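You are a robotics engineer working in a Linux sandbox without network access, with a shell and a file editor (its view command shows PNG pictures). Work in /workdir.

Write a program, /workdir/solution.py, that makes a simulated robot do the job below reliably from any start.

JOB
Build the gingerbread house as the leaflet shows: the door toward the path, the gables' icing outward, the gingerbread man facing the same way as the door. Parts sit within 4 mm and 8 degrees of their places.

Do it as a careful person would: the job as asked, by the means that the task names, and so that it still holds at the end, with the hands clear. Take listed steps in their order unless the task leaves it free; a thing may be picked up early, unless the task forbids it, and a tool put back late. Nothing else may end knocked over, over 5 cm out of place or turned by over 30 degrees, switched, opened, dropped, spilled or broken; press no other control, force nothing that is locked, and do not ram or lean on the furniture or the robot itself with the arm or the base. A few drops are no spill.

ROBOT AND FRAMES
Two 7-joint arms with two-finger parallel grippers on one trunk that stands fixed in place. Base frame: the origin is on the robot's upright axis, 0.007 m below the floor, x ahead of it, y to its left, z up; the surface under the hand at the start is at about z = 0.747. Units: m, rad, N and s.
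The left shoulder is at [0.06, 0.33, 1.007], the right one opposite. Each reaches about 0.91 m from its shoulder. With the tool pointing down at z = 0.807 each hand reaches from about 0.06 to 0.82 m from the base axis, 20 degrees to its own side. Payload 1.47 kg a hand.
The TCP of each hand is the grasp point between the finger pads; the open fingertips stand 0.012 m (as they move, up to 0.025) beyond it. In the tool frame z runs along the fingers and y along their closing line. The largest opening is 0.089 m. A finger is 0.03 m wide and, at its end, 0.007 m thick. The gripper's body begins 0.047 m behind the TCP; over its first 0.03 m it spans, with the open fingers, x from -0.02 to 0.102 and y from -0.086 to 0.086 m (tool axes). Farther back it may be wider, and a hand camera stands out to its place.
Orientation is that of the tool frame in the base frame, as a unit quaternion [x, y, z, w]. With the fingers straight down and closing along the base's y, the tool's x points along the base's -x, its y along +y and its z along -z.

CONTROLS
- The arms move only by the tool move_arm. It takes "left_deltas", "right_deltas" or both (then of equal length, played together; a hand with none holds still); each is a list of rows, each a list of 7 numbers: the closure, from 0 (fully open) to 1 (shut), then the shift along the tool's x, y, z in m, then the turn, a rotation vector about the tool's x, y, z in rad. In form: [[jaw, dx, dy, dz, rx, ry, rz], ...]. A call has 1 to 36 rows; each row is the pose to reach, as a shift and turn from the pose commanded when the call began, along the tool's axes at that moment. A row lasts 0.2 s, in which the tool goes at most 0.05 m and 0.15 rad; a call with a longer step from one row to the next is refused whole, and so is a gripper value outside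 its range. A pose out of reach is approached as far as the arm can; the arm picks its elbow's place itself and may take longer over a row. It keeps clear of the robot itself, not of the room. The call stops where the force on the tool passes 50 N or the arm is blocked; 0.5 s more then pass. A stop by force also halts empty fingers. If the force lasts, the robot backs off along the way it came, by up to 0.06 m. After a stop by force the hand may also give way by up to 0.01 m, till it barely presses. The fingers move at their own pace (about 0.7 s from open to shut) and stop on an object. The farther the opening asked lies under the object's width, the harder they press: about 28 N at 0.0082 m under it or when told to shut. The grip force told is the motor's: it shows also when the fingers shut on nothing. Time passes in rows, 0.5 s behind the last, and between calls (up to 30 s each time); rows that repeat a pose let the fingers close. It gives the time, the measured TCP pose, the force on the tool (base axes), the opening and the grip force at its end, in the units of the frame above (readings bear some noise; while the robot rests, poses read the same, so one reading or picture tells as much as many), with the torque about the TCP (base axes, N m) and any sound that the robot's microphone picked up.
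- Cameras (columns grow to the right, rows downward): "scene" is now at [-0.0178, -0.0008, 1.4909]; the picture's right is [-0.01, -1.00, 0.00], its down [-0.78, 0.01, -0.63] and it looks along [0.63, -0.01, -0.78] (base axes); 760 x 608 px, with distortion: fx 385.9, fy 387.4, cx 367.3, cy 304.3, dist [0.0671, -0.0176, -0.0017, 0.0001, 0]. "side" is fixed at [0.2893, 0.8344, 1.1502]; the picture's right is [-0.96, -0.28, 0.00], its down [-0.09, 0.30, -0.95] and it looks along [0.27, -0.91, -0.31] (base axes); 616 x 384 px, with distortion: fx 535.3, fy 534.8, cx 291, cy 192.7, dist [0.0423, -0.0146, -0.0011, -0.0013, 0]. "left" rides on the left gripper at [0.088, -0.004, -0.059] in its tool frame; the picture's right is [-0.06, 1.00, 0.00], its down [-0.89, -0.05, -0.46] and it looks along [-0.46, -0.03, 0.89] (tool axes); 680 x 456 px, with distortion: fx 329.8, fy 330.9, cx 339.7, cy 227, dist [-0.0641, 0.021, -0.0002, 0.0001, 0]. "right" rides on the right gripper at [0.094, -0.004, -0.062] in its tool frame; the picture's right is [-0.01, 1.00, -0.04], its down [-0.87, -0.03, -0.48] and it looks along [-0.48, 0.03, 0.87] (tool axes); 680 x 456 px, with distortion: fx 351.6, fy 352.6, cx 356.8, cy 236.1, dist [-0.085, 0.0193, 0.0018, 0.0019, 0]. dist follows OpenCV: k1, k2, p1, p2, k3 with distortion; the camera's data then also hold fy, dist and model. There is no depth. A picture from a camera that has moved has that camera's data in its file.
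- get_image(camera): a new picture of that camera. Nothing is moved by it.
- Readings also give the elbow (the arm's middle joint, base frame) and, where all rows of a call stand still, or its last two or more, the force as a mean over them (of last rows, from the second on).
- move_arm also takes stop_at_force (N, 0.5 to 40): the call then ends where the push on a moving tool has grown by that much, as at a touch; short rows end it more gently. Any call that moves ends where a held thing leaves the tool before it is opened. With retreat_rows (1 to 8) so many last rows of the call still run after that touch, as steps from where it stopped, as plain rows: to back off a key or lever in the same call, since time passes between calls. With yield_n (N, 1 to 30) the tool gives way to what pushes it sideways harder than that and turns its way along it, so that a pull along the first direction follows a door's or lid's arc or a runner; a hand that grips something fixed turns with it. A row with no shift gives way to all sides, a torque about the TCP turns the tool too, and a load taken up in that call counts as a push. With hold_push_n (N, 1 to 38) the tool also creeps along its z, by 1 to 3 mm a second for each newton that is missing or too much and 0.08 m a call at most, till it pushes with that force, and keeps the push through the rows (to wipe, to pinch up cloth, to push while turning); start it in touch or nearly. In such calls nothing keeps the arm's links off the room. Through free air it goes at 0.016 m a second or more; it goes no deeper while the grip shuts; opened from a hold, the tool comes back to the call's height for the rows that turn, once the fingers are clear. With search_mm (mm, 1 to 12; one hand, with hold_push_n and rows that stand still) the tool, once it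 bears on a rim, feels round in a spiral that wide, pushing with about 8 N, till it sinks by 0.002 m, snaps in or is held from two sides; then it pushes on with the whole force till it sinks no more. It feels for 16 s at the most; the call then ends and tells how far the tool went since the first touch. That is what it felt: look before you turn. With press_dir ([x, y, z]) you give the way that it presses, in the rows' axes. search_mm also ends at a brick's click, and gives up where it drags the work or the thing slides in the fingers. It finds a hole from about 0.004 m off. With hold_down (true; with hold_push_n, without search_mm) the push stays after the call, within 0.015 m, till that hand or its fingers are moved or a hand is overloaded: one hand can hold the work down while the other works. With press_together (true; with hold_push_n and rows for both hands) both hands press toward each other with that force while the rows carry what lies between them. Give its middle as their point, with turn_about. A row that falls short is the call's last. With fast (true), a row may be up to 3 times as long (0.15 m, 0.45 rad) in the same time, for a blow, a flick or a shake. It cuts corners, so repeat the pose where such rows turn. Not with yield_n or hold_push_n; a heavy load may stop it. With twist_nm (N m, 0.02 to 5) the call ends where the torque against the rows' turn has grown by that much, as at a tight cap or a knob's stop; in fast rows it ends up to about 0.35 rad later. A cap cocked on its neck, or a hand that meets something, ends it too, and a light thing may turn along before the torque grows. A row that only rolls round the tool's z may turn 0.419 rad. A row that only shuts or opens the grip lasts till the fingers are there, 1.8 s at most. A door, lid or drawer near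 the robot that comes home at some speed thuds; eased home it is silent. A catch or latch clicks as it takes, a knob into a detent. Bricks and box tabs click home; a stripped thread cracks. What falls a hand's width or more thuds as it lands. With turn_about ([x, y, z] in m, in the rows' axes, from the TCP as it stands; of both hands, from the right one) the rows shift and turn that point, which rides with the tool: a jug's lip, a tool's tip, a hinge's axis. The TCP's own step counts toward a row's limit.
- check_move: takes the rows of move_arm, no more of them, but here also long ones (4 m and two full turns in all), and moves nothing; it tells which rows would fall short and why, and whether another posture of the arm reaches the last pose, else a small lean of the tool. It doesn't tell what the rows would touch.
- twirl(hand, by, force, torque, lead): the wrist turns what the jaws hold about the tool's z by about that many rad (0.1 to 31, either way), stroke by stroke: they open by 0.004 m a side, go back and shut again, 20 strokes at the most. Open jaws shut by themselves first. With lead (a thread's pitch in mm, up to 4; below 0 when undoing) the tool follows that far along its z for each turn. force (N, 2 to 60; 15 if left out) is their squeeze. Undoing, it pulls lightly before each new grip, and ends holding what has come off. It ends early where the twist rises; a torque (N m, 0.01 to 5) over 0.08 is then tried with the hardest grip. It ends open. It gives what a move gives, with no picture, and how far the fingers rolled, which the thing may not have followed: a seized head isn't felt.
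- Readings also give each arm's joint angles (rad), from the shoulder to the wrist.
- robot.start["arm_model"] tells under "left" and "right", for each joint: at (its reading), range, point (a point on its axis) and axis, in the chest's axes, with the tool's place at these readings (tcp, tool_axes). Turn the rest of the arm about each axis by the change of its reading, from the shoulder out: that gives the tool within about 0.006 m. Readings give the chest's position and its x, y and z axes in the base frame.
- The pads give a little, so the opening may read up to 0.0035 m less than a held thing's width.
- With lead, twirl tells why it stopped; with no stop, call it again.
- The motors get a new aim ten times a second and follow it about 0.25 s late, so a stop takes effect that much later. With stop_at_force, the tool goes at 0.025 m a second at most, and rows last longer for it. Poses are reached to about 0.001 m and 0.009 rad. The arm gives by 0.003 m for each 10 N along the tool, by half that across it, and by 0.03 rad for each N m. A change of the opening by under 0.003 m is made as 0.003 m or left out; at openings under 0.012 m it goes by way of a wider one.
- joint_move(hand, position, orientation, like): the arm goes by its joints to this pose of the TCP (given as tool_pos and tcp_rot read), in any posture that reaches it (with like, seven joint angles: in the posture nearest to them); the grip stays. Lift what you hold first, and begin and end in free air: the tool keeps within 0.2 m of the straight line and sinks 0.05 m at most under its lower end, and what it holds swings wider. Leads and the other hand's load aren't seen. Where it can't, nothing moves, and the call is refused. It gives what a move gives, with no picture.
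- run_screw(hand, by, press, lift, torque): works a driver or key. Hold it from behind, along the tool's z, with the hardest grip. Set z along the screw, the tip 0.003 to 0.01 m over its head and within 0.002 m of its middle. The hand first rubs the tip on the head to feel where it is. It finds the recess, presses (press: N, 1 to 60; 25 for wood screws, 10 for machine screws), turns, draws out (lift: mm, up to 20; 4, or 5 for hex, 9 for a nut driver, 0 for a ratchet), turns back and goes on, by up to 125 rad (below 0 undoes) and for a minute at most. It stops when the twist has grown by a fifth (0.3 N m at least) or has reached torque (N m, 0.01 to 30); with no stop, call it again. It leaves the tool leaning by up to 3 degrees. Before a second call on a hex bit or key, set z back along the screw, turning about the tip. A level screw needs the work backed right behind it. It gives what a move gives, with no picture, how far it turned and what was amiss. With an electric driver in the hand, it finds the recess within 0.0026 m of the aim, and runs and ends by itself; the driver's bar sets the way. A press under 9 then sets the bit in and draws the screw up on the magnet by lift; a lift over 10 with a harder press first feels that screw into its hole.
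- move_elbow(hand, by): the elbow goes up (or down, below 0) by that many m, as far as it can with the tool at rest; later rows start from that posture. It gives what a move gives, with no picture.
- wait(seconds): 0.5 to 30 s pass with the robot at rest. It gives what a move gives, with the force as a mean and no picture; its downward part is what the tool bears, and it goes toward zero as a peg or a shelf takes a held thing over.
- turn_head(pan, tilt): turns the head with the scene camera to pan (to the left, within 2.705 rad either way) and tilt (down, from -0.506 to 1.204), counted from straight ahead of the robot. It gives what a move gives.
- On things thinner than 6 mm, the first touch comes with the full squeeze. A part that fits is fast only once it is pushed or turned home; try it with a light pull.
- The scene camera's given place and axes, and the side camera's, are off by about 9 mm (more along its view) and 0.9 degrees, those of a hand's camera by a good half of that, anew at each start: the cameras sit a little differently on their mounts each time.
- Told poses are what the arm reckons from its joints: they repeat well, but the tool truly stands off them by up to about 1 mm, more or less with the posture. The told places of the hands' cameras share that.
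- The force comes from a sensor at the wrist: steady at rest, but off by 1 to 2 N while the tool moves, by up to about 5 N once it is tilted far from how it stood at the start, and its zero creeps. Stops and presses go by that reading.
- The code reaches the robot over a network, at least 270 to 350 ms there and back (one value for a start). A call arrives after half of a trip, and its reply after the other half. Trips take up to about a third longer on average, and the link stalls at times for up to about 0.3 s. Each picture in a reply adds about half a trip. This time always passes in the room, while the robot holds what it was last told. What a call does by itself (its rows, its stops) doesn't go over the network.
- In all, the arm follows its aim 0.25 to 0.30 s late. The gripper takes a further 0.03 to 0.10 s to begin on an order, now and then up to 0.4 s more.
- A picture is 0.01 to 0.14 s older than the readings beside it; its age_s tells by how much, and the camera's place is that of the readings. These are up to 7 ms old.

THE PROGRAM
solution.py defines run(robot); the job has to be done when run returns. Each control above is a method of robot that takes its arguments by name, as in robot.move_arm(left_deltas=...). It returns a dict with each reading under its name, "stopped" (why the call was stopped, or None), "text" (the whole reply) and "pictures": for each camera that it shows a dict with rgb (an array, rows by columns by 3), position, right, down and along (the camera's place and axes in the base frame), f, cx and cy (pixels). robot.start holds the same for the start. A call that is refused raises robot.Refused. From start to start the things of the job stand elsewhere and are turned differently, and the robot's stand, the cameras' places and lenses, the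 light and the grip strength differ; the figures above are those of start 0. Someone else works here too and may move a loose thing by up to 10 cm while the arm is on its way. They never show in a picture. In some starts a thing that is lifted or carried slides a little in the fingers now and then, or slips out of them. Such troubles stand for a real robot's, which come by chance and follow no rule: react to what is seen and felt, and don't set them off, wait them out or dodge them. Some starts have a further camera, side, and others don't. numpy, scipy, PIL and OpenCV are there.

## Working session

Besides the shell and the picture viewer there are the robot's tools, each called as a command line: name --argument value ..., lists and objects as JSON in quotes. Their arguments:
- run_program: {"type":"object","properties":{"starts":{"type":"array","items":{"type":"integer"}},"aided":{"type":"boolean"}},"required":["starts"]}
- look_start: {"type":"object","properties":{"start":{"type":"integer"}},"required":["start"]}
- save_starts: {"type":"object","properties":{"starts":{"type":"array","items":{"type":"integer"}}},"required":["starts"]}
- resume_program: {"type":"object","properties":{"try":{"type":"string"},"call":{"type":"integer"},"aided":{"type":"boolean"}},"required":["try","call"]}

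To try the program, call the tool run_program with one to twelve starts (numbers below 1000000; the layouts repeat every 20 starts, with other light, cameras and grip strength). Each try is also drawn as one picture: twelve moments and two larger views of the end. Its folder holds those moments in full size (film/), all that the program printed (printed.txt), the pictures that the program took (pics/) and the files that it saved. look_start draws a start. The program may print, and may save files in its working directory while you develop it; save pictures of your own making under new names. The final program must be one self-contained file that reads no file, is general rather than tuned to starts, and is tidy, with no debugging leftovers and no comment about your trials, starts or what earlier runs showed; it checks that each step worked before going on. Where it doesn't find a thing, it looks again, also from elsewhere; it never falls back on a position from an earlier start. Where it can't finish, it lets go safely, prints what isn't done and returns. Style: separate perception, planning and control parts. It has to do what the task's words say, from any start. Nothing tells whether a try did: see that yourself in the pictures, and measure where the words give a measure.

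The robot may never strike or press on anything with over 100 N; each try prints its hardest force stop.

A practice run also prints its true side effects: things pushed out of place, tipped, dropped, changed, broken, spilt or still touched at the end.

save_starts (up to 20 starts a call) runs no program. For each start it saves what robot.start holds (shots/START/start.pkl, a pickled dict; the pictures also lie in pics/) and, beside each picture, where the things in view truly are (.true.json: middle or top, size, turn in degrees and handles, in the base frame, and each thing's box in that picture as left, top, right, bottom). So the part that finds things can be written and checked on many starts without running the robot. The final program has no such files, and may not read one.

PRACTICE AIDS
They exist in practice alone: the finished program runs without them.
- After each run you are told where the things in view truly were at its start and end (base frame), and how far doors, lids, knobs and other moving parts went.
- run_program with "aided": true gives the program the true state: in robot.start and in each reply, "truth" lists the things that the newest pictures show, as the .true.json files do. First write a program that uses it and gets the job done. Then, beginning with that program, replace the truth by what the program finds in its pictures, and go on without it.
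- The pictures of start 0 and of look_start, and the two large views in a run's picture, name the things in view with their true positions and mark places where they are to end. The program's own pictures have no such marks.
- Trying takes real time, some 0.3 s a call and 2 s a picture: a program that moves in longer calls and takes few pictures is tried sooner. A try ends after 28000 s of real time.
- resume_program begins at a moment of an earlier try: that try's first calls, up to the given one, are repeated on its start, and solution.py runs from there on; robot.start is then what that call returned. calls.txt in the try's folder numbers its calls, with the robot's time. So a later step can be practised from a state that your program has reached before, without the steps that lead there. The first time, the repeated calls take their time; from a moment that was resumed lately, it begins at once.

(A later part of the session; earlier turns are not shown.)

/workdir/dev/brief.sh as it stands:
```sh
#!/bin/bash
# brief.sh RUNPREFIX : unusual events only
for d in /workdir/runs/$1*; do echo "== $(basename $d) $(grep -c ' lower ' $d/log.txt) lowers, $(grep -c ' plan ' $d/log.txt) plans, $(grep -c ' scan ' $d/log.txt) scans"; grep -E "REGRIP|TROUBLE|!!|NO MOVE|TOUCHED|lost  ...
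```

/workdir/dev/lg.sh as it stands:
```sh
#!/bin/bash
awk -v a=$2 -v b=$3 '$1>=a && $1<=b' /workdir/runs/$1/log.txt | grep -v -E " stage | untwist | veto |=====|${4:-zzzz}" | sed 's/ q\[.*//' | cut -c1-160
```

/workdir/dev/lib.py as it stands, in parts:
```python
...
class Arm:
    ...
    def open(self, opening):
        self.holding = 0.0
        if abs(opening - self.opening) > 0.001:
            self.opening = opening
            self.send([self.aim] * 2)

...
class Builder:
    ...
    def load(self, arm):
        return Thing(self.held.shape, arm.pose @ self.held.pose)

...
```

run_program --starts '[40,41,42,43,44,46,47,48,49,50,58,59]' --aided true

```text
start 40: the program ran to its end; ended at 2488 s after 1158 calls; force stops 0; side effects: none; picture: runs/035_start40/film.png
truly, at the start (base frame, m): house base middle [0.598, 0.034, 0.759], turned 108.0 degrees; door gable middle [0.681, 0.278, 0.809], turned 93.0 degrees; window gable middle [0.633, 0.284, 0.809], turned 94.0 degrees; side wall middle [0.521, 0.275, 0.79], turned -86.0 degrees; roof panel middle [0.466, -0.208, 0.77], turned -150.0 degrees; side wall middle [0.575, 0.279, 0.79], turned 94.0 degrees; roof panel middle [0.622, -0.209, 0.77], turned -101.0 degrees; gingerbread chimney middle [0.444, -0.325, 0.772], turned 85.0 degrees; gingerbread tree middle [0.471, 0.229, 0.793], turned -86.0 degrees; gingerbread man middle [0.465, 0.313, 0.79], turned -86.0 degrees; peppermint stick middle [0.55, -0.318, 0.784], turned 152.0 degrees; peppermint stick middle [0.611, -0.327, 0.784], turned -2.0 degrees; roof board middle [0.554, -0.238, 0.759], turned -98.0 degrees; gingerbread board middle [0.583, 0.28, 0.757], turned -86.0 degrees
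truly, at the end (base frame, m): house base middle [0.598, 0.034, 0.759], turned 108.0 degrees; door gable middle [0.617, 0.04, 0.81], turned 108.0 degrees; window gable middle [0.522, 0.01, 0.81], turned -72.0 degrees; side wall middle [0.584, -0.02, 0.791], turned 18.0 degrees; roof panel middle [0.558, 0.061, 0.852], turned 108.0 degrees; side wall middle [0.555, 0.068, 0.791], turned 17.0 degrees; roof panel middle [0.581, -0.011, 0.852], turned 108.0 degrees; gingerbread chimney middle [0.569, 0.025, 0.884], turned 108.0 degrees; gingerbread tree middle [0.655, -0.044, 0.794], turned -72.0 degrees; gingerbread man middle [0.599, 0.13, 0.791], turned 108.0 degrees; peppermint stick middle [0.656, 0.091, 0.785], turned 156.0 degrees; peppermint stick middle [0.678, 0.022, 0.785], turned -83.0 degrees
door gable: injected drop
door gable: the left arm was held up
side wall: injected drop
side wall: injected drop
side wall: the part slipped out of the fingers
roof panel: injected drop
roof panel: it is not where it was
roof panel: the part slipped out of the fingers
chimney: injected drop
gingerbread man: injected drop
tree: it is not where it was
peppermint stick: injected drop
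peppermint stick: injected drop
The gingerbread house is built.

start 41: the program ran to its end; ended at 1380 s after 627 calls; force stops 0; side effects: none; picture: runs/035_start41/film.png
truly, at the start (base frame, m): house base middle [0.471, 0.065, 0.761], turned -82.0 degrees; door gable middle [0.449, 0.305, 0.81], turned 103.0 degrees; window gable middle [0.513, 0.319, 0.81], turned 103.0 degrees; side wall middle [0.34, 0.28, 0.792], turned 103.0 degrees; roof panel middle [0.331, -0.193, 0.771], turned 154.0 degrees; side wall middle [0.393, 0.292, 0.792], turned 103.0 degrees; roof panel middle [0.474, -0.176, 0.771], turned -117.0 degrees; gingerbread chimney middle [0.396, -0.293, 0.778], turned -142.0 degrees; gingerbread tree middle [0.298, 0.227, 0.795], turned -77.0 degrees; gingerbread man middle [0.3, 0.296, 0.792], turned -68.0 degrees; peppermint stick middle [0.434, -0.25, 0.785], turned 3.0 degrees; peppermint stick middle [0.516, -0.258, 0.785], turned 113.0 degrees; gingerbread board middle [0.4, 0.294, 0.759], turned -77.0 degrees; roof board middle [0.434, -0.202, 0.76], turned -73.0 degrees; gingerbread leaflet middle [0.74, -0.018, 0.881], turned -86.0 degrees
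truly, at the end (base frame, m): house base middle [0.471, 0.065, 0.761], turned -82.0 degrees; door gable middle [0.452, 0.062, 0.811], turned -82.0 degrees; window gable middle [0.55, 0.076, 0.811], turned 98.0 degrees; side wall middle [0.494, 0.115, 0.793], turned -172.0 degrees; roof panel middle [0.507, 0.032, 0.853], turned -82.0 degrees; side wall middle [0.507, 0.023, 0.793], turned -172.0 degrees; roof panel middle [0.496, 0.107, 0.853], turned -82.0 degrees; gingerbread chimney middle [0.501, 0.069, 0.885], turned 98.0 degrees; gingerbread tree middle [0.428, 0.152, 0.796], turned 98.0 degrees; gingerbread man middle [0.455, -0.031, 0.793], turned -81.0 degrees; peppermint stick middle [0.394, 0.09, 0.786], turned -180.0 degrees; peppermint stick middle [0.405, 0.019, 0.786], turned -26.0 degrees; gingerbread board middle [0.4, 0.293, 0.759], turned -77.0 degrees; red t-shirt middle [0.51, -0.774, 0.78], its own corners (two of the hem, then the upper outer ends) [[0.589, -0.764, 0.75], [0.518, -0.777, 0.75], [0.455, -0.678, 0.75], [0.57, -0.847, 0.75]], the middle of its top edge [0.425, -0.757, 0.754], 21% lying open
side wall: injected drop
roof panel: injected drop
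peppermint stick: injected drop
The gingerbread house is built.

start 42: the program ran to its end; ended at 358 s after 166 calls; force stops 0; side effects: none; picture: runs/035_start42/film.png
truly, at the start (base frame, m): house base middle [0.646, 0.046, 0.759], turned -101.0 degrees; door gable middle [0.607, 0.282, 0.808], turned 81.0 degrees; window gable middle [0.693, 0.278, 0.808], turned 88.0 degrees; side wall middle [0.516, 0.284, 0.79], turned 88.0 degrees; roof panel middle [0.497, -0.177, 0.769], turned 60.0 degrees; side wall middle [0.57, 0.282, 0.79], turned 88.0 degrees; roof panel middle [0.645, -0.218, 0.769], turned 70.0 degrees; gingerbread chimney middle [0.446, -0.232, 0.776], turned 60.0 degrees; gingerbread tree middle [0.465, 0.328, 0.793], turned 88.0 degrees; gingerbread man middle [0.462, 0.244, 0.79], turned 88.0 degrees; peppermint stick middle [0.555, -0.246, 0.783], turned -109.0 degrees; peppermint stick middle [0.606, -0.279, 0.783], turned 56.0 degrees; gingerbread board middle [0.578, 0.282, 0.757], turned -92.0 degrees; roof board middle [0.566, -0.215, 0.758], turned -112.0 degrees
truly, at the end (base frame, m): house base middle [0.646, 0.046, 0.759], turned -101.0 degrees; door gable middle [0.459, 0.061, 0.81], turned -120.0 degrees; window gable middle [0.693, 0.278, 0.808], turned 88.0 degrees; side wall middle [0.516, 0.284, 0.79], turned 88.0 degrees; roof panel middle [0.497, -0.177, 0.769], turned 60.0 degrees; side wall middle [0.57, 0.282, 0.79], turned 88.0 degrees; roof panel middle [0.645, -0.218, 0.769], turned 70.0 degrees; gingerbread chimney middle [0.446, -0.232, 0.776], turned 60.0 degrees; gingerbread tree middle [0.465, 0.328, 0.793], turned 88.0 degrees; gingerbread man middle [0.462, 0.244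, 0.79], turned 88.0 degrees; peppermint stick middle [0.555, -0.246, 0.783], turned -109.0 degrees; peppermint stick middle [0.606, -0.279, 0.783], turned 56.0 degrees
door gable: injected drop
Stopped: a move was refused: it found no way there; nothing moved.
Not in place: door gable, window gable, side wall, side wall, roof panel, roof panel, chimney, gingerbread man, tree, peppermint stick, peppermint stick

start 43: the program ran to its end; ended at 2630 s after 1220 calls; force stops 0; side effects: none; picture: runs/035_start43/film.png
truly, at the start (base frame, m): house base middle [0.479, -0.007, 0.758], turned -80.0 degrees; door gable middle [0.507, 0.231, 0.808], turned -78.0 degrees; window gable middle [0.463, 0.243, 0.808], turned -85.0 degrees; side wall middle [0.352, 0.233, 0.789], turned 95.0 degrees; roof panel middle [0.398, -0.254, 0.769], turned 108.0 degrees; side wall middle [0.383, 0.243, 0.789], turned 102.0 degrees; roof panel middle [0.534, -0.207, 0.769], turned -85.0 degrees; gingerbread chimney middle [0.401, -0.367, 0.776], turned 51.0 degrees; gingerbread tree middle [0.303, 0.186, 0.792], turned 95.0 degrees; gingerbread man middle [0.313, 0.256, 0.789], turned 102.0 degrees; peppermint stick middle [0.462, -0.327, 0.783], turned 99.0 degrees; peppermint stick middle [0.562, -0.287, 0.783], turned -38.0 degrees; gingerbread board middle [0.414, 0.239, 0.756], turned -85.0 degrees; roof board middle [0.475, -0.263, 0.758], turned -82.0 degrees; gingerbread leaflet middle [0.775, -0.037, 0.879], turned -90.0 degrees
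truly, at the end (base frame, m): house base middle [0.479, -0.008, 0.758], turned -80.0 degrees; door gable middle [0.46, -0.012, 0.809], turned -80.0 degrees; window gable middle [0.557, 0.006, 0.809], turned 100.0 degrees; side wall middle [0.501, 0.042, 0.79], turned -171.0 degrees; roof panel middle [0.503, 0.035, 0.851], turned -80.0 degrees; side wall middle [0.518, -0.048, 0.79], turned -169.0 degrees; roof panel middle [0.516, -0.04, 0.851], turned -80.0 degrees; gingerbread chimney middle [0.508, -0.003, 0.883], turned -80.0 degrees; gingerbread tree middle [0.433, 0.076, 0.793], turned -80.0 degrees; gingerbread man middle [0.465, -0.104, 0.79], turned -80.0 degrees; peppermint stick middle [0.402, 0.014, 0.784], turned 149.0 degrees; peppermint stick middle [0.414, -0.056, 0.784], turned -144.0 degrees; gingerbread board middle [0.413, 0.239, 0.756], turned -85.0 degrees; roof board middle [0.475, -0.263, 0.758], turned -82.0 degrees
door gable: injected drop
window gable: injected drop
side wall: injected drop
side wall: it met something on its way in
side wall: it met something on its way in
roof panel: injected drop
gingerbread man: injected drop
tree: injected drop
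peppermint stick: injected drop
peppermint stick: the base is not where it was
peppermint stick: injected drop
The gingerbread house is built.

start 44: the program ran to its end; ended at 1820 s after 829 calls; force stops 0; side effects: none; picture: runs/035_start44/film.png
truly, at the start (base frame, m): house base middle [0.626, -0.065, 0.759], turned -92.0 degrees; door gable middle [0.593, 0.198, 0.808], turned 76.0 degrees; window gable middle [0.656, 0.182, 0.808], turned 77.0 degrees; side wall middle [0.484, 0.224, 0.79], turned 76.0 degrees; roof panel middle [0.469, -0.283, 0.769], turned -93.0 degrees; side wall middle [0.537, 0.211, 0.79], turned 75.0 degrees; roof panel middle [0.617, -0.286, 0.769], turned 83.0 degrees; gingerbread chimney middle [0.43, -0.452, 0.76], turned -162.0 degrees; gingerbread tree middle [0.423, 0.196, 0.793], turned 76.0 degrees; gingerbread man middle [0.443, 0.278, 0.79], turned 76.0 degrees; peppermint stick middle [0.525, -0.392, 0.783], turned 140.0 degrees; peppermint stick middle [0.616, -0.37, 0.783], turned 82.0 degrees; gingerbread board middle [0.545, 0.209, 0.757], turned -104.0 degrees; roof board middle [0.553, -0.323, 0.758], turned -93.0 degrees; gingerbread leaflet middle [0.906, -0.07, 0.879], turned -85.0 degrees
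truly, at the end (base frame, m): house base middle [0.626, -0.065, 0.759], turned -92.0 degrees; door gable middle [0.606, -0.065, 0.809], turned -92.0 degrees; window gable middle [0.705, -0.067, 0.809], turned 88.0 degrees; side wall middle [0.655, -0.113, 0.791], turned -1.0 degrees; roof panel middle [0.655, -0.104, 0.852], turned -92.0 degrees; side wall middle [0.657, -0.021, 0.791], turned 178.0 degrees; roof panel middle [0.656, -0.028, 0.852], turned 88.0 degrees; gingerbread chimney middle [0.656, -0.066, 0.883], turned -92.0 degrees; gingerbread tree middle [0.599, 0.028, 0.794], turned -91.0 degrees; gingerbread man middle [0.593, -0.157, 0.791], turned -93.0 degrees; peppermint stick middle [0.555, -0.027, 0.784], turned -84.0 degrees; peppermint stick middle [0.553, -0.099, 0.784], turned -70.0 degrees; roof board middle [0.553, -0.323, 0.758], turned -93.0 degrees
door gable: injected drop
window gable: injected drop
side wall: injected drop
side wall: injected drop
roof panel: injected drop
tree: injected drop
The gingerbread house is built.

start 46: the program ran to its end; ended at 2626 s after 1181 calls; force stops 0; side effects: none; picture: runs/035_start46/film.png
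truly, at the start (base frame, m): house base middle [0.492, -0.096, 0.76], turned -101.0 degrees; door gable middle [0.558, 0.147, 0.81], turned -90.0 degrees; window gable middle [0.478, 0.148, 0.81], turned -90.0 degrees; side wall middle [0.381, 0.146, 0.791], turned 90.0 degrees; roof panel middle [0.371, -0.37, 0.771], turned 22.0 degrees; side wall middle [0.435, 0.147, 0.791], turned 90.0 degrees; roof panel middle [0.517, -0.346, 0.771], turned -56.0 degrees; gingerbread chimney middle [0.306, -0.442, 0.778], turned 145.0 degrees; gingerbread tree middle [0.328, 0.104, 0.794], turned 90.0 degrees; gingerbread man middle [0.328, 0.188, 0.791], turned 90.0 degrees; peppermint stick middle [0.412, -0.452, 0.785], turned 169.0 degrees; peppermint stick middle [0.506, -0.435, 0.785], turned 98.0 degrees; gingerbread board middle [0.443, 0.147, 0.758], turned -90.0 degrees; roof board middle [0.415, -0.371, 0.76], turned -90.0 degrees; gingerbread leaflet middle [0.764, -0.158, 0.881], turned -83.0 degrees
truly, at the end (base frame, m): house base middle [0.492, -0.096, 0.76], turned -101.0 degrees; door gable middle [0.473, -0.093, 0.811], turned -101.0 degrees; window gable middle [0.57, -0.112, 0.811], turned 79.0 degrees; side wall middle [0.532, -0.057, 0.792], turned 170.0 degrees; roof panel middle [0.515, -0.14, 0.853], turned -101.0 degrees; side wall middle [0.513, -0.148, 0.792], turned -11.0 degrees; roof panel middle [0.529, -0.065, 0.853], turned -101.0 degrees; gingerbread chimney middle [0.522, -0.102, 0.885], turned -101.0 degrees; gingerbread tree middle [0.48, 0.001, 0.795], turned -101.0 degrees; gingerbread man middle [0.445, -0.181, 0.792], turned -101.0 degrees; peppermint stick middle [0.414, -0.117, 0.786], turned -57.0 degrees; peppermint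 stick middle [0.428, -0.047, 0.786], turned -169.0 degrees; roof board middle [0.415, -0.371, 0.76], turned -90.0 degrees
door gable: injected drop
door gable: the part slipped out of the fingers
window gable: injected drop
side wall: injected drop
side wall: injected drop
roof panel: injected drop
side wall: it is not where it was
side wall: it is not where it was
gingerbread man: injected drop
The gingerbread house is built.

start 47: the program ran to its end; ended at 1892 s after 963 calls; force stops 0; side effects: none; picture: runs/035_start47/film.png
truly, at the start (base frame, m): house base middle [0.541, -0.064, 0.758], turned -100.0 degrees; door gable middle [0.492, 0.188, 0.808], turned 78.0 degrees; window gable middle [0.576, 0.181, 0.808], turned 82.0 degrees; side wall middle [0.4, 0.205, 0.789], turned 82.0 degrees; roof panel middle [0.423, -0.292, 0.769], turned -77.0 degrees; side wall middle [0.454, 0.197, 0.789], turned -99.0 degrees; roof panel middle [0.58, -0.411, 0.769], turned -143.0 degrees; gingerbread chimney middle [0.35, -0.433, 0.776], turned -43.0 degrees; gingerbread tree middle [0.342, 0.17, 0.792], turned 82.0 degrees; gingerbread man middle [0.353, 0.254, 0.789], turned 82.0 degrees; peppermint stick middle [0.411, -0.421, 0.783], turned 130.0 degrees; peppermint stick middle [0.498, -0.46, 0.783], turned -25.0 degrees; roof board middle [0.45, -0.371, 0.758], turned -102.0 degrees; gingerbread board middle [0.462, 0.196, 0.756], turned -98.0 degrees; gingerbread leaflet middle [0.802, -0.139, 0.879], turned -86.0 degrees
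truly, at the end (base frame, m): house base middle [0.54, -0.064, 0.758], turned -100.0 degrees; door gable middle [0.521, -0.062, 0.809], turned -99.0 degrees; window gable middle [0.618, -0.078, 0.809], turned 80.0 degrees; side wall middle [0.562, -0.115, 0.79], turned -10.0 degrees; roof panel middle [0.577, -0.032, 0.851], turned -100.0 degrees; side wall middle [0.577, -0.024, 0.79], turned -10.0 degrees; roof panel middle [0.564, -0.107, 0.851], turned 80.0 degrees; gingerbread chimney middle [0.57, -0.07, 0.883], turned -100.0 degrees; gingerbread tree middle [0.527, 0.031, 0.793], turned -100.0 degrees; gingerbread man middle [0.494, -0.15, 0.79], turned -100.0 degrees; peppermint stick middle [0.476, -0.017, 0.784], turned -17.0 degrees; peppermint stick middle [0.463, -0.088, 0.784], turned 96.0 degrees; roof board middle [0.45, -0.371, 0.758], turned -102.0 degrees
door gable: the part slipped out of the fingers
side wall: the part slipped out of the fingers
side wall: injected drop
roof panel: injected drop
chimney: the part slipped out of the fingers
gingerbread man: injected drop
tree: injected drop
peppermint stick: injected drop
The gingerbread house is built.

start 48: the program ran to its end; ended at 1677 s after 797 calls; force stops 0; side effects: none; picture: runs/035_start48/film.png
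truly, at the start (base frame, m): house base middle [0.529, 0.058, 0.742], turned 5.0 degrees; door gable middle [0.585, 0.342, 0.792], turned -64.0 degrees; window gable middle [0.562, 0.317, 0.792], turned -63.0 degrees; side wall middle [0.444, 0.264, 0.773], turned 115.0 degrees; roof panel middle [0.456, -0.168, 0.753], turned -38.0 degrees; side wall middle [0.493, 0.287, 0.773], turned 115.0 degrees; roof panel middle [0.609, -0.147, 0.753], turned 22.0 degrees; gingerbread chimney middle [0.397, -0.276, 0.76], turned 117.0 degrees; gingerbread tree middle [0.367, 0.264, 0.776], turned 116.0 degrees; gingerbread man middle [0.414, 0.204, 0.773], turned 115.0 degrees; peppermint stick middle [0.519, -0.279, 0.767], turned 170.0 degrees; peppermint stick middle [0.57, -0.272, 0.767], turned -168.0 degrees; gingerbread board middle [0.5, 0.291, 0.74], turned -65.0 degrees; roof board middle [0.491, -0.208, 0.742], turned -75.0 degrees; gingerbread leaflet middle [0.82, -0.028, 0.863], turned -93.0 degrees
truly, at the end (base frame, m): house base middle [0.529, 0.058, 0.742], turned 5.0 degrees; door gable middle [0.53, 0.039, 0.793], turned 6.0 degrees; window gable middle [0.521, 0.137, 0.793], turned -175.0 degrees; side wall middle [0.48, 0.084, 0.774], turned 95.0 degrees; roof panel middle [0.488, 0.084, 0.835], turned 5.0 degrees; side wall middle [0.572, 0.093, 0.774], turned -84.0 degrees; roof panel middle [0.564, 0.091, 0.835], turned 5.0 degrees; gingerbread chimney middle [0.526, 0.088, 0.866], turned 5.0 degrees; gingerbread tree middle [0.44, 0.019, 0.777], turned 5.0 degrees; gingerbread man middle [0.624, 0.036, 0.774], turned 5.0 degrees; peppermint stick middle [0.572, -0.01, 0.768], turned 165.0 degrees; peppermint stick middle [0.5, -0.018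, 0.768], turned 102.0 degrees; gingerbread board middle [0.5, 0.291, 0.74], turned -65.0 degrees
window gable: injected drop
side wall: injected drop
roof panel: injected drop
roof panel: injected drop
roof panel: the part slipped out of the fingers
peppermint stick: injected drop
peppermint stick: injected drop
The gingerbread house is built.

start 49: the program ran to its end; ended at 1626 s after 746 calls; force stops 0; side effects: none; picture: runs/035_start49/film.png
truly, at the start (base frame, m): house base middle [0.516, -0.011, 0.743], turned -94.0 degrees; door gable middle [0.467, 0.232, 0.793], turned 99.0 degrees; window gable middle [0.507, 0.231, 0.793], turned 90.0 degrees; side wall middle [0.356, 0.215, 0.774], turned 99.0 degrees; roof panel middle [0.417, -0.262, 0.754], turned 87.0 degrees; side wall middle [0.392, 0.212, 0.774], turned 102.0 degrees; roof panel middle [0.593, -0.267, 0.754], turned -110.0 degrees; gingerbread chimney middle [0.384, -0.346, 0.761], turned 111.0 degrees; gingerbread tree middle [0.31, 0.165, 0.777], turned 100.0 degrees; gingerbread man middle [0.297, 0.248, 0.774], turned -81.0 degrees; peppermint stick middle [0.48, -0.346, 0.768], turned 24.0 degrees; peppermint stick middle [0.559, -0.352, 0.768], turned 125.0 degrees; gingerbread board middle [0.417, 0.224, 0.741], turned -81.0 degrees; roof board middle [0.491, -0.287, 0.743], turned -84.0 degrees; gingerbread leaflet middle [0.773, 0.0, 0.864], turned -90.0 degrees
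truly, at the end (base frame, m): house base middle [0.516, -0.011, 0.743], turned -94.0 degrees; door gable middle [0.497, -0.011, 0.794], turned -94.0 degrees; window gable middle [0.595, -0.017, 0.794], turned 86.0 degrees; side wall middle [0.55, 0.033, 0.775], turned -5.0 degrees; roof panel middle [0.544, -0.052, 0.836], turned -94.0 degrees; side wall middle [0.543, -0.06, 0.775], turned 176.0 degrees; roof panel middle [0.549, 0.024, 0.836], turned 86.0 degrees; gingerbread chimney middle [0.546, -0.014, 0.867], turned -94.0 degrees; gingerbread tree middle [0.493, 0.083, 0.778], turned -94.0 degrees; gingerbread man middle [0.48, -0.102, 0.775], turned -94.0 degrees; peppermint stick middle [0.443, -0.042, 0.769], turned -126.0 degrees; peppermint stick middle [0.447, 0.03, 0.769], turned -128.0 degrees; roof board middle [0.491, -0.287, 0.743], turned -84.0 degrees; gingerbread board middle [0.417, 0.225, 0.741], turned -81.0 degrees
door gable: injected drop
side wall: the part slipped out of the fingers
side wall: the part slipped out of the fingers
side wall: the left arm was held up
roof panel: injected drop
The gingerbread house is built.

start 50: the program ran to its end; ended at 2214 s after 1089 calls; force stops 0; side effects: none; picture: runs/035_start50/film.png
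truly, at the start (base frame, m): house base middle [0.647, -0.023, 0.757], turned -76.0 degrees; door gable middle [0.582, 0.233, 0.806], turned 101.0 degrees; window gable middle [0.646, 0.245, 0.806], turned 101.0 degrees; side wall middle [0.472, 0.212, 0.788], turned 101.0 degrees; roof panel middle [0.548, -0.27, 0.767], turned 54.0 degrees; side wall middle [0.526, 0.222, 0.788], turned 101.0 degrees; roof panel middle [0.689, -0.249, 0.767], turned 108.0 degrees; gingerbread chimney middle [0.574, -0.412, 0.774], turned 57.0 degrees; gingerbread tree middle [0.413, 0.243, 0.791], turned 101.0 degrees; gingerbread man middle [0.428, 0.161, 0.788], turned 99.0 degrees; peppermint stick middle [0.63, -0.391, 0.781], turned 173.0 degrees; peppermint stick middle [0.693, -0.359, 0.781], turned 48.0 degrees; gingerbread board middle [0.533, 0.223, 0.755], turned -79.0 degrees; roof board middle [0.627, -0.31, 0.756], turned -72.0 degrees
truly, at the end (base frame, m): house base middle [0.647, -0.023, 0.757], turned -76.0 degrees; door gable middle [0.629, -0.028, 0.807], turned -76.0 degrees; window gable middle [0.724, -0.004, 0.807], turned 104.0 degrees; side wall middle [0.688, -0.061, 0.789], turned -166.0 degrees; roof panel middle [0.687, -0.053, 0.85], turned 104.0 degrees; side wall middle [0.666, 0.03, 0.789], turned -166.0 degrees; roof panel middle [0.669, 0.022, 0.85], turned 104.0 degrees; gingerbread chimney middle [0.676, -0.016, 0.881], turned 104.0 degrees; gingerbread tree middle [0.596, 0.059, 0.792], turned -76.0 degrees; gingerbread man middle [0.64, -0.12, 0.789], turned -76.0 degrees; peppermint stick middle [0.568, -0.005, 0.782], turned 58.0 degrees; peppermint stick middle [0.585, -0.075, 0.782], turned -137.0 degrees
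door gable: injected drop
door gable: the part slipped out of the fingers
side wall: it met something on its way in
roof panel: injected drop
chimney: injected drop
tree: the part slipped out of the fingers
peppermint stick: injected drop
peppermint stick: injected drop
The gingerbread house is built.

start 58: the program ran to its end; ended at 2194 s after 1092 calls; force stops 0; side effects: none; picture: runs/035_start58/film.png
truly, at the start (base frame, m): house base middle [0.611, 0.006, 0.761], turned -75.0 degrees; door gable middle [0.653, 0.299, 0.81], turned -71.0 degrees; window gable middle [0.591, 0.277, 0.81], turned -71.0 degrees; side wall middle [0.486, 0.24, 0.792], turned 109.0 degrees; roof panel middle [0.516, -0.262, 0.771], turned 100.0 degrees; side wall middle [0.516, 0.259, 0.792], turned 111.0 degrees; roof panel middle [0.661, -0.248, 0.771], turned 100.0 degrees; gingerbread chimney middle [0.502, -0.35, 0.778], turned -177.0 degrees; gingerbread tree middle [0.422, 0.263, 0.795], turned 109.0 degrees; gingerbread man middle [0.449, 0.183, 0.792], turned 109.0 degrees; peppermint stick middle [0.593, -0.384, 0.785], turned -88.0 degrees; peppermint stick middle [0.648, -0.346, 0.785], turned -30.0 degrees; gingerbread board middle [0.544, 0.261, 0.759], turned -71.0 degrees; roof board middle [0.592, -0.302, 0.76], turned -80.0 degrees
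truly, at the end (base frame, m): house base middle [0.611, 0.004, 0.761], turned -75.0 degrees; door gable middle [0.593, -0.001, 0.811], turned -75.0 degrees; window gable middle [0.688, 0.024, 0.811], turned 105.0 degrees; side wall middle [0.653, -0.032, 0.793], turned 15.0 degrees; roof panel middle [0.651, -0.025, 0.854], turned -75.0 degrees; side wall middle [0.629, 0.057, 0.793], turned 15.0 degrees; roof panel middle [0.631, 0.049, 0.854], turned -75.0 degrees; gingerbread chimney middle [0.642, 0.012, 0.885], turned -75.0 degrees; gingerbread tree middle [0.559, 0.086, 0.796], turned -75.0 degrees; gingerbread man middle [0.606, -0.092, 0.793], turned -75.0 degrees; peppermint stick middle [0.532, 0.021, 0.786], turned 171.0 degrees; peppermint stick middle [0.551, -0.049, 0.786], turned -179.0 degrees
door gable: injected drop
side wall: it met something on its way in
side wall: it met something on its way in
roof panel: the part slipped out of the fingers
roof panel: injected drop
side wall: it is not where it was
gingerbread man: injected drop
peppermint stick: the part slipped out of the fingers
The gingerbread house is built.

start 59: the program ran to its end; ended at 2074 s after 961 calls; force stops 0; side effects: none; picture: runs/035_start59/film.png
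truly, at the start (base frame, m): house base middle [0.577, -0.04, 0.756], turned -165.0 degrees; door gable middle [0.658, 0.205, 0.805], turned 91.0 degrees; window gable middle [0.593, 0.204, 0.805], turned -89.0 degrees; side wall middle [0.481, 0.202, 0.787], turned 91.0 degrees; roof panel middle [0.46, -0.239, 0.766], turned -114.0 degrees; side wall middle [0.535, 0.203, 0.787], turned 91.0 degrees; roof panel middle [0.605, -0.275, 0.766], turned -98.0 degrees; gingerbread chimney middle [0.441, -0.313, 0.773], turned 43.0 degrees; gingerbread tree middle [0.429, 0.159, 0.79], turned 91.0 degrees; gingerbread man middle [0.445, 0.224, 0.787], turned 94.0 degrees; peppermint stick middle [0.49, -0.358, 0.78], turned 42.0 degrees; peppermint stick middle [0.597, -0.353, 0.78], turned 165.0 degrees; gingerbread board middle [0.543, 0.203, 0.754], turned -89.0 degrees; roof board middle [0.52, -0.298, 0.755], turned -102.0 degrees
truly, at the end (base frame, m): house base middle [0.577, -0.04, 0.756], turned -165.0 degrees; door gable middle [0.572, -0.021, 0.806], turned -165.0 degrees; window gable middle [0.596, -0.117, 0.806], turned 15.0 degrees; side wall middle [0.539, -0.081, 0.788], turned -75.0 degrees; roof panel middle [0.547, -0.078, 0.849], turned -166.0 degrees; side wall middle [0.629, -0.058, 0.788], turned -75.0 degrees; roof panel middle [0.621, -0.06, 0.849], turned -166.0 degrees; gingerbread chimney middle [0.584, -0.069, 0.88], turned 14.0 degrees; gingerbread tree middle [0.658, 0.013, 0.791], turned -165.0 degrees; gingerbread man middle [0.48, -0.035, 0.788], turned -165.0 degrees; peppermint stick middle [0.593, 0.039, 0.781], turned 0.0 degrees; peppermint stick middle [0.523, 0.021, 0.781], turned 45.0 degrees; roof board middle [0.52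, -0.298, 0.755], turned -102.0 degrees
side wall: injected drop
roof panel: injected drop
chimney: injected drop
gingerbread man: injected drop
tree: injected drop
peppermint stick: injected drop
peppermint stick: injected drop
The gingerbread house is built.
```

```bash
cd /workdir; awk '$1>=105' runs/035_start42/log.txt | cut -c1-170 | head -70
```

```text
105 228 TROUBLE injected drop
131 262 fixture house base 8 0.91 [-0.2 -0.2 -0.2][ 0. 0. -0.]
131 262 fixture rack board 8 1.15 [-0.1 -0.1 0.2][-0. -0. -0.1]
131 262 refit window gable 8 1.00 [ 0. 0.1 -0.2][ 0.3 0.2 -0.3] T-me [-0.1 0. 0.8] tilt 0/0.1
131 262 refit side wall 8 0.97 [-0.3 0. -0. ][-0.4 0. 0.5] T-me [ 0.1 -0.1 0.8] tilt 0/0.1
131 262 refit side wall 8 0.98 [-0.3 -0.2 -0.1][-0.6 0.2 0.4] T-me [-0.1 0. 0.9] tilt 0/0.3
131 262 scan [614.3 118.1 746.7] 8 lost []
131 262 stage 0 0.78
131 262 stage 10 0.78
131 262 found door gable [535.7 85.5 764.8] up [-0.18, -0.96, -0.19] 1.05 1.05 399.60
131 262 ===== 0 door gable
135 294 untwist left q[-1.9 1.5 2.5 2.2 -0.9 2.2 -0.7] > [-0.6 -0.6 -0. 2.3 -0. 1.5 -1.8]
136 294 plan right door gable w80 pen1.0 cost 18.0 tilt 15>90 from [535.7 85.5 764.8] REGRIP [485.1 103.5 794.6] 29s q[-0.6 -0.6 -0. 2.3 -0. 1.5 -1.8]
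139 299 refit door gable 1 1.15 [ 0.3 0.1 -0.6][ 0.3 -0.1 0. ] T-me [-0.3 -1.1 -0.2] tilt 100/100.4
141 302 refit door gable 1 1.19 [ 0.4 -0.1 0. ][ 0.2 -0.2 0. ] T-me [-0.6 -1.1 -0.2] tilt 100/100.2
143 307 close True 0.0779 15.3
146 319 carry ok [463.7 94.6 883.9]
150 325 hand 2 1.13 [ 0.1 0.4 -0.2][-0.1 -0.4 0.1] T-me [-1.2 -1.3 -0.8] tilt 73/72.9
154 330 hand 2 1.16 [ 0.1 0.1 -0.1][ 0. 0. -0.] T-me [-0.8 -1.8 -0.6] tilt 73/73.0
156 338 lower -0.8 err [ 0.9 0.2 -0.1][ 0.2 -0.4 0.1] q[-1.1 -1.4 2.1 1.6 -0.5 1.1 1.5]
162 347 REFUSED it found no way there; nothing moved
162 347 TROUBLE a move was refused: it found no way there; nothing moved
162 347 final []
163 347 REFUSED it found no way there; nothing moved
163 347 TROUBLE a move was refused: it found no way there; nothing moved
166 358 untwist right q[-1.7 1.7 2.6 2.1 -0.9 2.4 -0.5] > [-0.6 -0.6 -0. 2.3 -0. 1.5 -1.8]
166 358 END real 531 waiting 249 pics 42
```

```bash
cd /workdir && for s in 40 43 46 49 50 58; do dev/brief.sh 035_start$s | grep -v "slipped out" | cut -c1-110; done
```

```text
== 035_start40 17 lowers, 26 plans, 18 scans
135 272 plan left door gable w80 pen1.0 cost 19.1 tilt 10>90  REGRIP
159 355 !! None [] OOR
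159 355 TROUBLE the left arm was held up
160 356 !! None [] OOR
160 356 TROUBLE the left arm was held up
504 1062 TROUBLE it is not where it was
531 1103 scan [ 623.4 -207.2 747.4] 8 lost ['roof panel']
806 1695 plan left gingerbread man w28 pen1.5 cost 19.7 tilt 20>0  REGRIP
839 1785 plan left gingerbread man w48 pen1.6 cost 9.6 tilt 15>75  REGRIP
914 1945 TROUBLE it is not where it was
1057 2257 plan right peppermint stick w12 pen1.2 cost 9.1 tilt 30>60  REGRIP
== 035_start43 22 lowers, 24 plans, 17 scans
207 425 plan left window gable w80 pen1.0 cost 16.9 tilt 6>90  REGRIP
410 866 TROUBLE it met something on its way in
   x2
1038 2229 TROUBLE the base is not where it was
== 035_start46 17 lowers, 27 plans, 17 scans
179 380 plan right door gable w80 pen1.0 cost 16.4 tilt 0>90  REGRIP
283 589 plan left window gable w80 pen1.0 cost 17.1 tilt 17>90  REGRIP
475 1012 plan left side wall w68 pen1.6 cost 14.9 tilt 15>75  REGRIP
586 1262 scan [527.5 -93.7 748.5] 8 lost ['side wall']
639 1401 plan left roof panel w19 pen0.0 cost 1.1 tilt 35>0  REGRIP
677 1519 TROUBLE it is not where it was
705 1564 scan [460.6 143.8 748.5] 8 lost ['side wall']
712 1606 TROUBLE it is not where it was
882 1962 plan left gingerbread man w0 pen0.0 cost 0.2 tilt 0>0  REGRIP
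918 2061 plan right gingerbread man w0 pen0.0 cost 0.2 tilt 0>0  REGRIP
952 2124 plan left gingerbread man w28 pen1.5 cost 13.2 tilt 0>0  REGRIP
== 035_start49 16 lowers, 17 plans, 8 scans
   x2
315 641 plan left side wall w0 pen0.0 cost 100.0 tilt 0>0  REGRIP
322 692 TROUBLE the left arm was held up
348 731 scan [475. 121. 731.] 8 lost ['side wall']
352 752 plan right side wall w68 pen1.7 cost 14.7 tilt 30>60  REGRIP
== 035_start50 17 lowers, 21 plans, 14 scans
136 298 plan left door gable w80 pen1.0 cost 20.0 tilt 6>90  REGRIP
152 332 TROUBLE the right arm found no way
   x12
233 410 scan [460. 30. 765.] 8 lost ['door gable']
237 432 plan right door gable w80 pen1.0 cost 17.9 tilt 0>90  REGRIP
254 466 TROUBLE the right arm found no way
373 741 TROUBLE it met something on its way in
475 949 TROUBLE the right arm found no way
   x4
531 1054 TROUBLE the left arm found no way
   x4
== 035_start58 28 lowers, 22 plans, 13 scans
257 531 TROUBLE it met something on its way in
   x2
518 1033 TROUBLE the left arm found no way
   x4
594 1185 plan left roof panel w19 pen0.0 cost 1.3 tilt 35>0  REGRIP
630 1262 TROUBLE it is not where it was
```

```bash
cd /workdir && cat > dev/calls.py <<'E'
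import sys,pickle,glob
r=pickle.load(open(glob.glob('/workdir/runs/'+sys.argv[1])[0]+'/rec.pkl','rb'))['rec'];a,b=int(sys.argv[2]),int(sys.argv[3])
for n,name,kw,rep in r:
    if a<=n<=b and name not in('check_move','get_image'):
        s=kw.get('hand') or ('left' if 'left_deltas' in kw else 'right')
        print(n,name,s,{k:(len(v) if 'deltas' in k else v) for k,v in kw.items() if k in('left_deltas','right_deltas','stop_at_force','hold_push_n')},*[rep.get(s+k) for k in('_tool_pos','_wrist_force','_width','_joint angles','_elbow')],(rep.get('stopped') or '')[:90],[l[:200] for l in rep['text'].split('\n') if 'out of reach' in l] or '')
E
python3 dev/calls.py 035_start42 146 166; echo; python3 dev/calls.py 035_start40 150 166; dev/lg.sh 035_start40 135 200 refit
```

```text
146 move_arm right {'right_deltas': 19, 'stop_at_force': 3.5} [0.4637, 0.0946, 0.8839] [-0.3, -0.1, -1.3] 0.0779 [-1.11, -1.304, 2.032, 1.674, -0.532, 1.07, 1.52] [-0.026, -0.05, 1.062]  
148 move_arm left {'left_deltas': 18} [0.4568, 0.2583, 0.9361] [-0.1, -0.4, -0.3] 0.02 [1.449, -1.464, -1.602, 2.286, -0.255, 1.073, -2.384] [0.0771, 0.626, 1.036]  
152 move_arm right {'right_deltas': 6, 'stop_at_force': 4} [0.4635, 0.0946, 0.8645] [-0.4, -0.1, -0.8] 0.0779 [-1.129, -1.34, 2.054, 1.644, -0.506, 1.084, 1.534] [-0.0219, -0.0469, 1.0502]  
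155 move_arm right {'right_deltas': 3} [0.4635, 0.0933, 0.8642] [-0.4, 0.0, -0.6] 0.0779 [-1.127, -1.34, 2.054, 1.648, -0.508, 1.08, 1.536] [-0.0231, -0.047, 1.05]  
156 move_arm right {'right_deltas': 22, 'stop_at_force': 4} [0.4632, 0.0941, 0.8467] [-0.5, 0.0, 0.3] 0.0779 [-1.141, -1.375, 2.072, 1.621, -0.489, 1.086, 1.546] [-0.02, -0.0451, 1.0388] stopped in row 18 (right hand): the force on the tool changed by as much as was asked; the 
157 move_arm right {'right_deltas': 2} [0.4632, 0.0941, 0.8467] [-0.1, 0.1, -0.3] 0.0887 [-1.14, -1.374, 2.07, 1.623, -0.485, 1.082, 1.552] [-0.02, -0.045, 1.04]  
158 move_arm right {'right_deltas': 7} [0.4155, 0.1212, 0.8463] [0.0, -0.5, -0.2] 0.0887 [-1.155, -1.276, 2.215, 1.539, -0.599, 1.262, 1.613] [-0.0189, -0.0479, 1.062]  
161 move_arm left {'left_deltas': 18} [0.2995, 0.5003, 1.07] [-0.1, -0.3, 0.2] 0.02 [0.431, -0.894, -0.648, 2.267, -0.489, 1.646, -1.271] [-0.1098, 0.4432, 1.223]  
165 move_arm right {'right_deltas': 21} [0.2993, -0.4996, 1.0701] [-0.1, 0.0, 0.0] 0.0887 [-1.667, 1.653, 2.587, 2.138, -0.942, 2.433, -0.501] [0.059, -0.6271, 1.0279]  
166 joint_move right {} [0.3002, -0.5005, 1.0704] [-0.2, 0.3, 0.0] 0.0887 [-0.593, -0.63, -0.016, 2.302, -0.01, 1.47, -1.824] [-0.048, -0.2582, 1.275]  

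153 move_arm left {'left_deltas': 6, 'stop_at_force': 4} [0.4325, 0.0344, 0.8653] [-1.4, 1.0, -0.8] 0.0778 [2.251, 1.154, -1.122, 2.201, -0.689, 0.887, 2.962] [-0.077, 0.0851, 1.1051]  
156 move_arm left {'left_deltas': 3} [0.4325, 0.0344, 0.8652] [-1.2, 0.9, -0.7] 0.0778 [2.25, 1.155, -1.121, 2.197, -0.691, 0.888, 2.957] [-0.077, 0.085, 1.1039]  
157 move_arm left {'left_deltas': 22, 'stop_at_force': 4} [0.4321, 0.0347, 0.8491] [-1.3, 1.0, -0.4] 0.0778 [2.231, 1.18, -1.089, 2.182, -0.672, 0.883, 2.976] [-0.075, 0.0802, 1.0961] stopped in row 17 (left hand): the force on the tool changed by as much as was asked; the  
158 move_arm left {'left_deltas': 2} [0.432, 0.0347, 0.849] [-1.4, 0.8, -0.1] 0.0889 [2.231, 1.18, -1.089, 2.182, -0.672, 0.883, 2.976] [-0.075, 0.0802, 1.0961]  
159 move_arm left {'left_deltas': 7} [0.3926, 0.0117, 0.8498] [-0.9, 0.8, -0.1] 0.0889 [2.206, 1.025, -0.96, 2.129, -0.764, 1.086, 3.044] [-0.063, 0.09, 1.133]  ["left hand out of reach, approached as far as the arm can: row 5 (row 5: the arm would meet the robot's body; short by 0.01 m and 0.0 rad)"]
160 move_arm left {'left_deltas': 7} [0.3929, 0.0119, 0.8498] [-1.3, 0.8, -0.3] 0.0889 [2.206, 1.026, -0.96, 2.129, -0.764, 1.086, 3.044] [-0.063, 0.09, 1.133]  ["left hand out of reach, approached as far as the arm can: row 1 (row 1: the arm would meet the robot's body; short by 0.011 m and 0.0 rad)"]
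162 move_arm right {'right_deltas': 26} [0.3006, -0.4999, 1.0714] [-0.2, -0.1, -0.1] 0.0889 [-0.571, -0.634, -0.031, 2.302, -0.021, 1.468, -1.819] [-0.0509, -0.2601, 1.2742]  
164 move_arm left {'left_deltas': 27} [0.4337, 0.1137, 0.9381] [0.0, -0.1, -0.2] 0.0889 [2.653, 0.433, -2.316, 2.524, 1.073, 0.841, 1.599] [-0.002, 0.2529, 1.2881]  
135 272 plan left door gable w80 pen1.0 cost 19.1 tilt 10>90 from [651.8 187.2 767.9] REGRIP [434.9 58.5 795.3] 18s
143 308 close True 0.0781 9.6
147 332 carry ok [431.6 33.9 883.3]
151 339 hand 2 0.99 [ 0.7 -0. 0.1][ 0. -0.7 0.3] T-me [ 0.4 -1.4 0.4] tilt 73/72.5
155 343 hand 2 1.05 [0.2 0.2 0.1][ 0.2 -0.2 0.1] T-me [ 0. -0.9 0.2] tilt 73/72.7
157 351 lower 0.6 err [-0.5 -0. 0.1][-0. -0.2 0. ]
159 355 !! None [] OOR
159 355 TROUBLE the left arm was held up
160 356 !! None [] OOR
160 356 TROUBLE the left arm was held up
187 400 fixture house base 8 1.09 [-0.3 0.6 -0.1][-0. 0. -0.]
187 400 scan [460. 15. 747.4] 8 lost []
191 412 plan right door gable w8 pen0.0 cost 0.8 tilt 43>30 from [458.5 13.9 810.7] 8s
199 426 close True 0.0076 23.0
```

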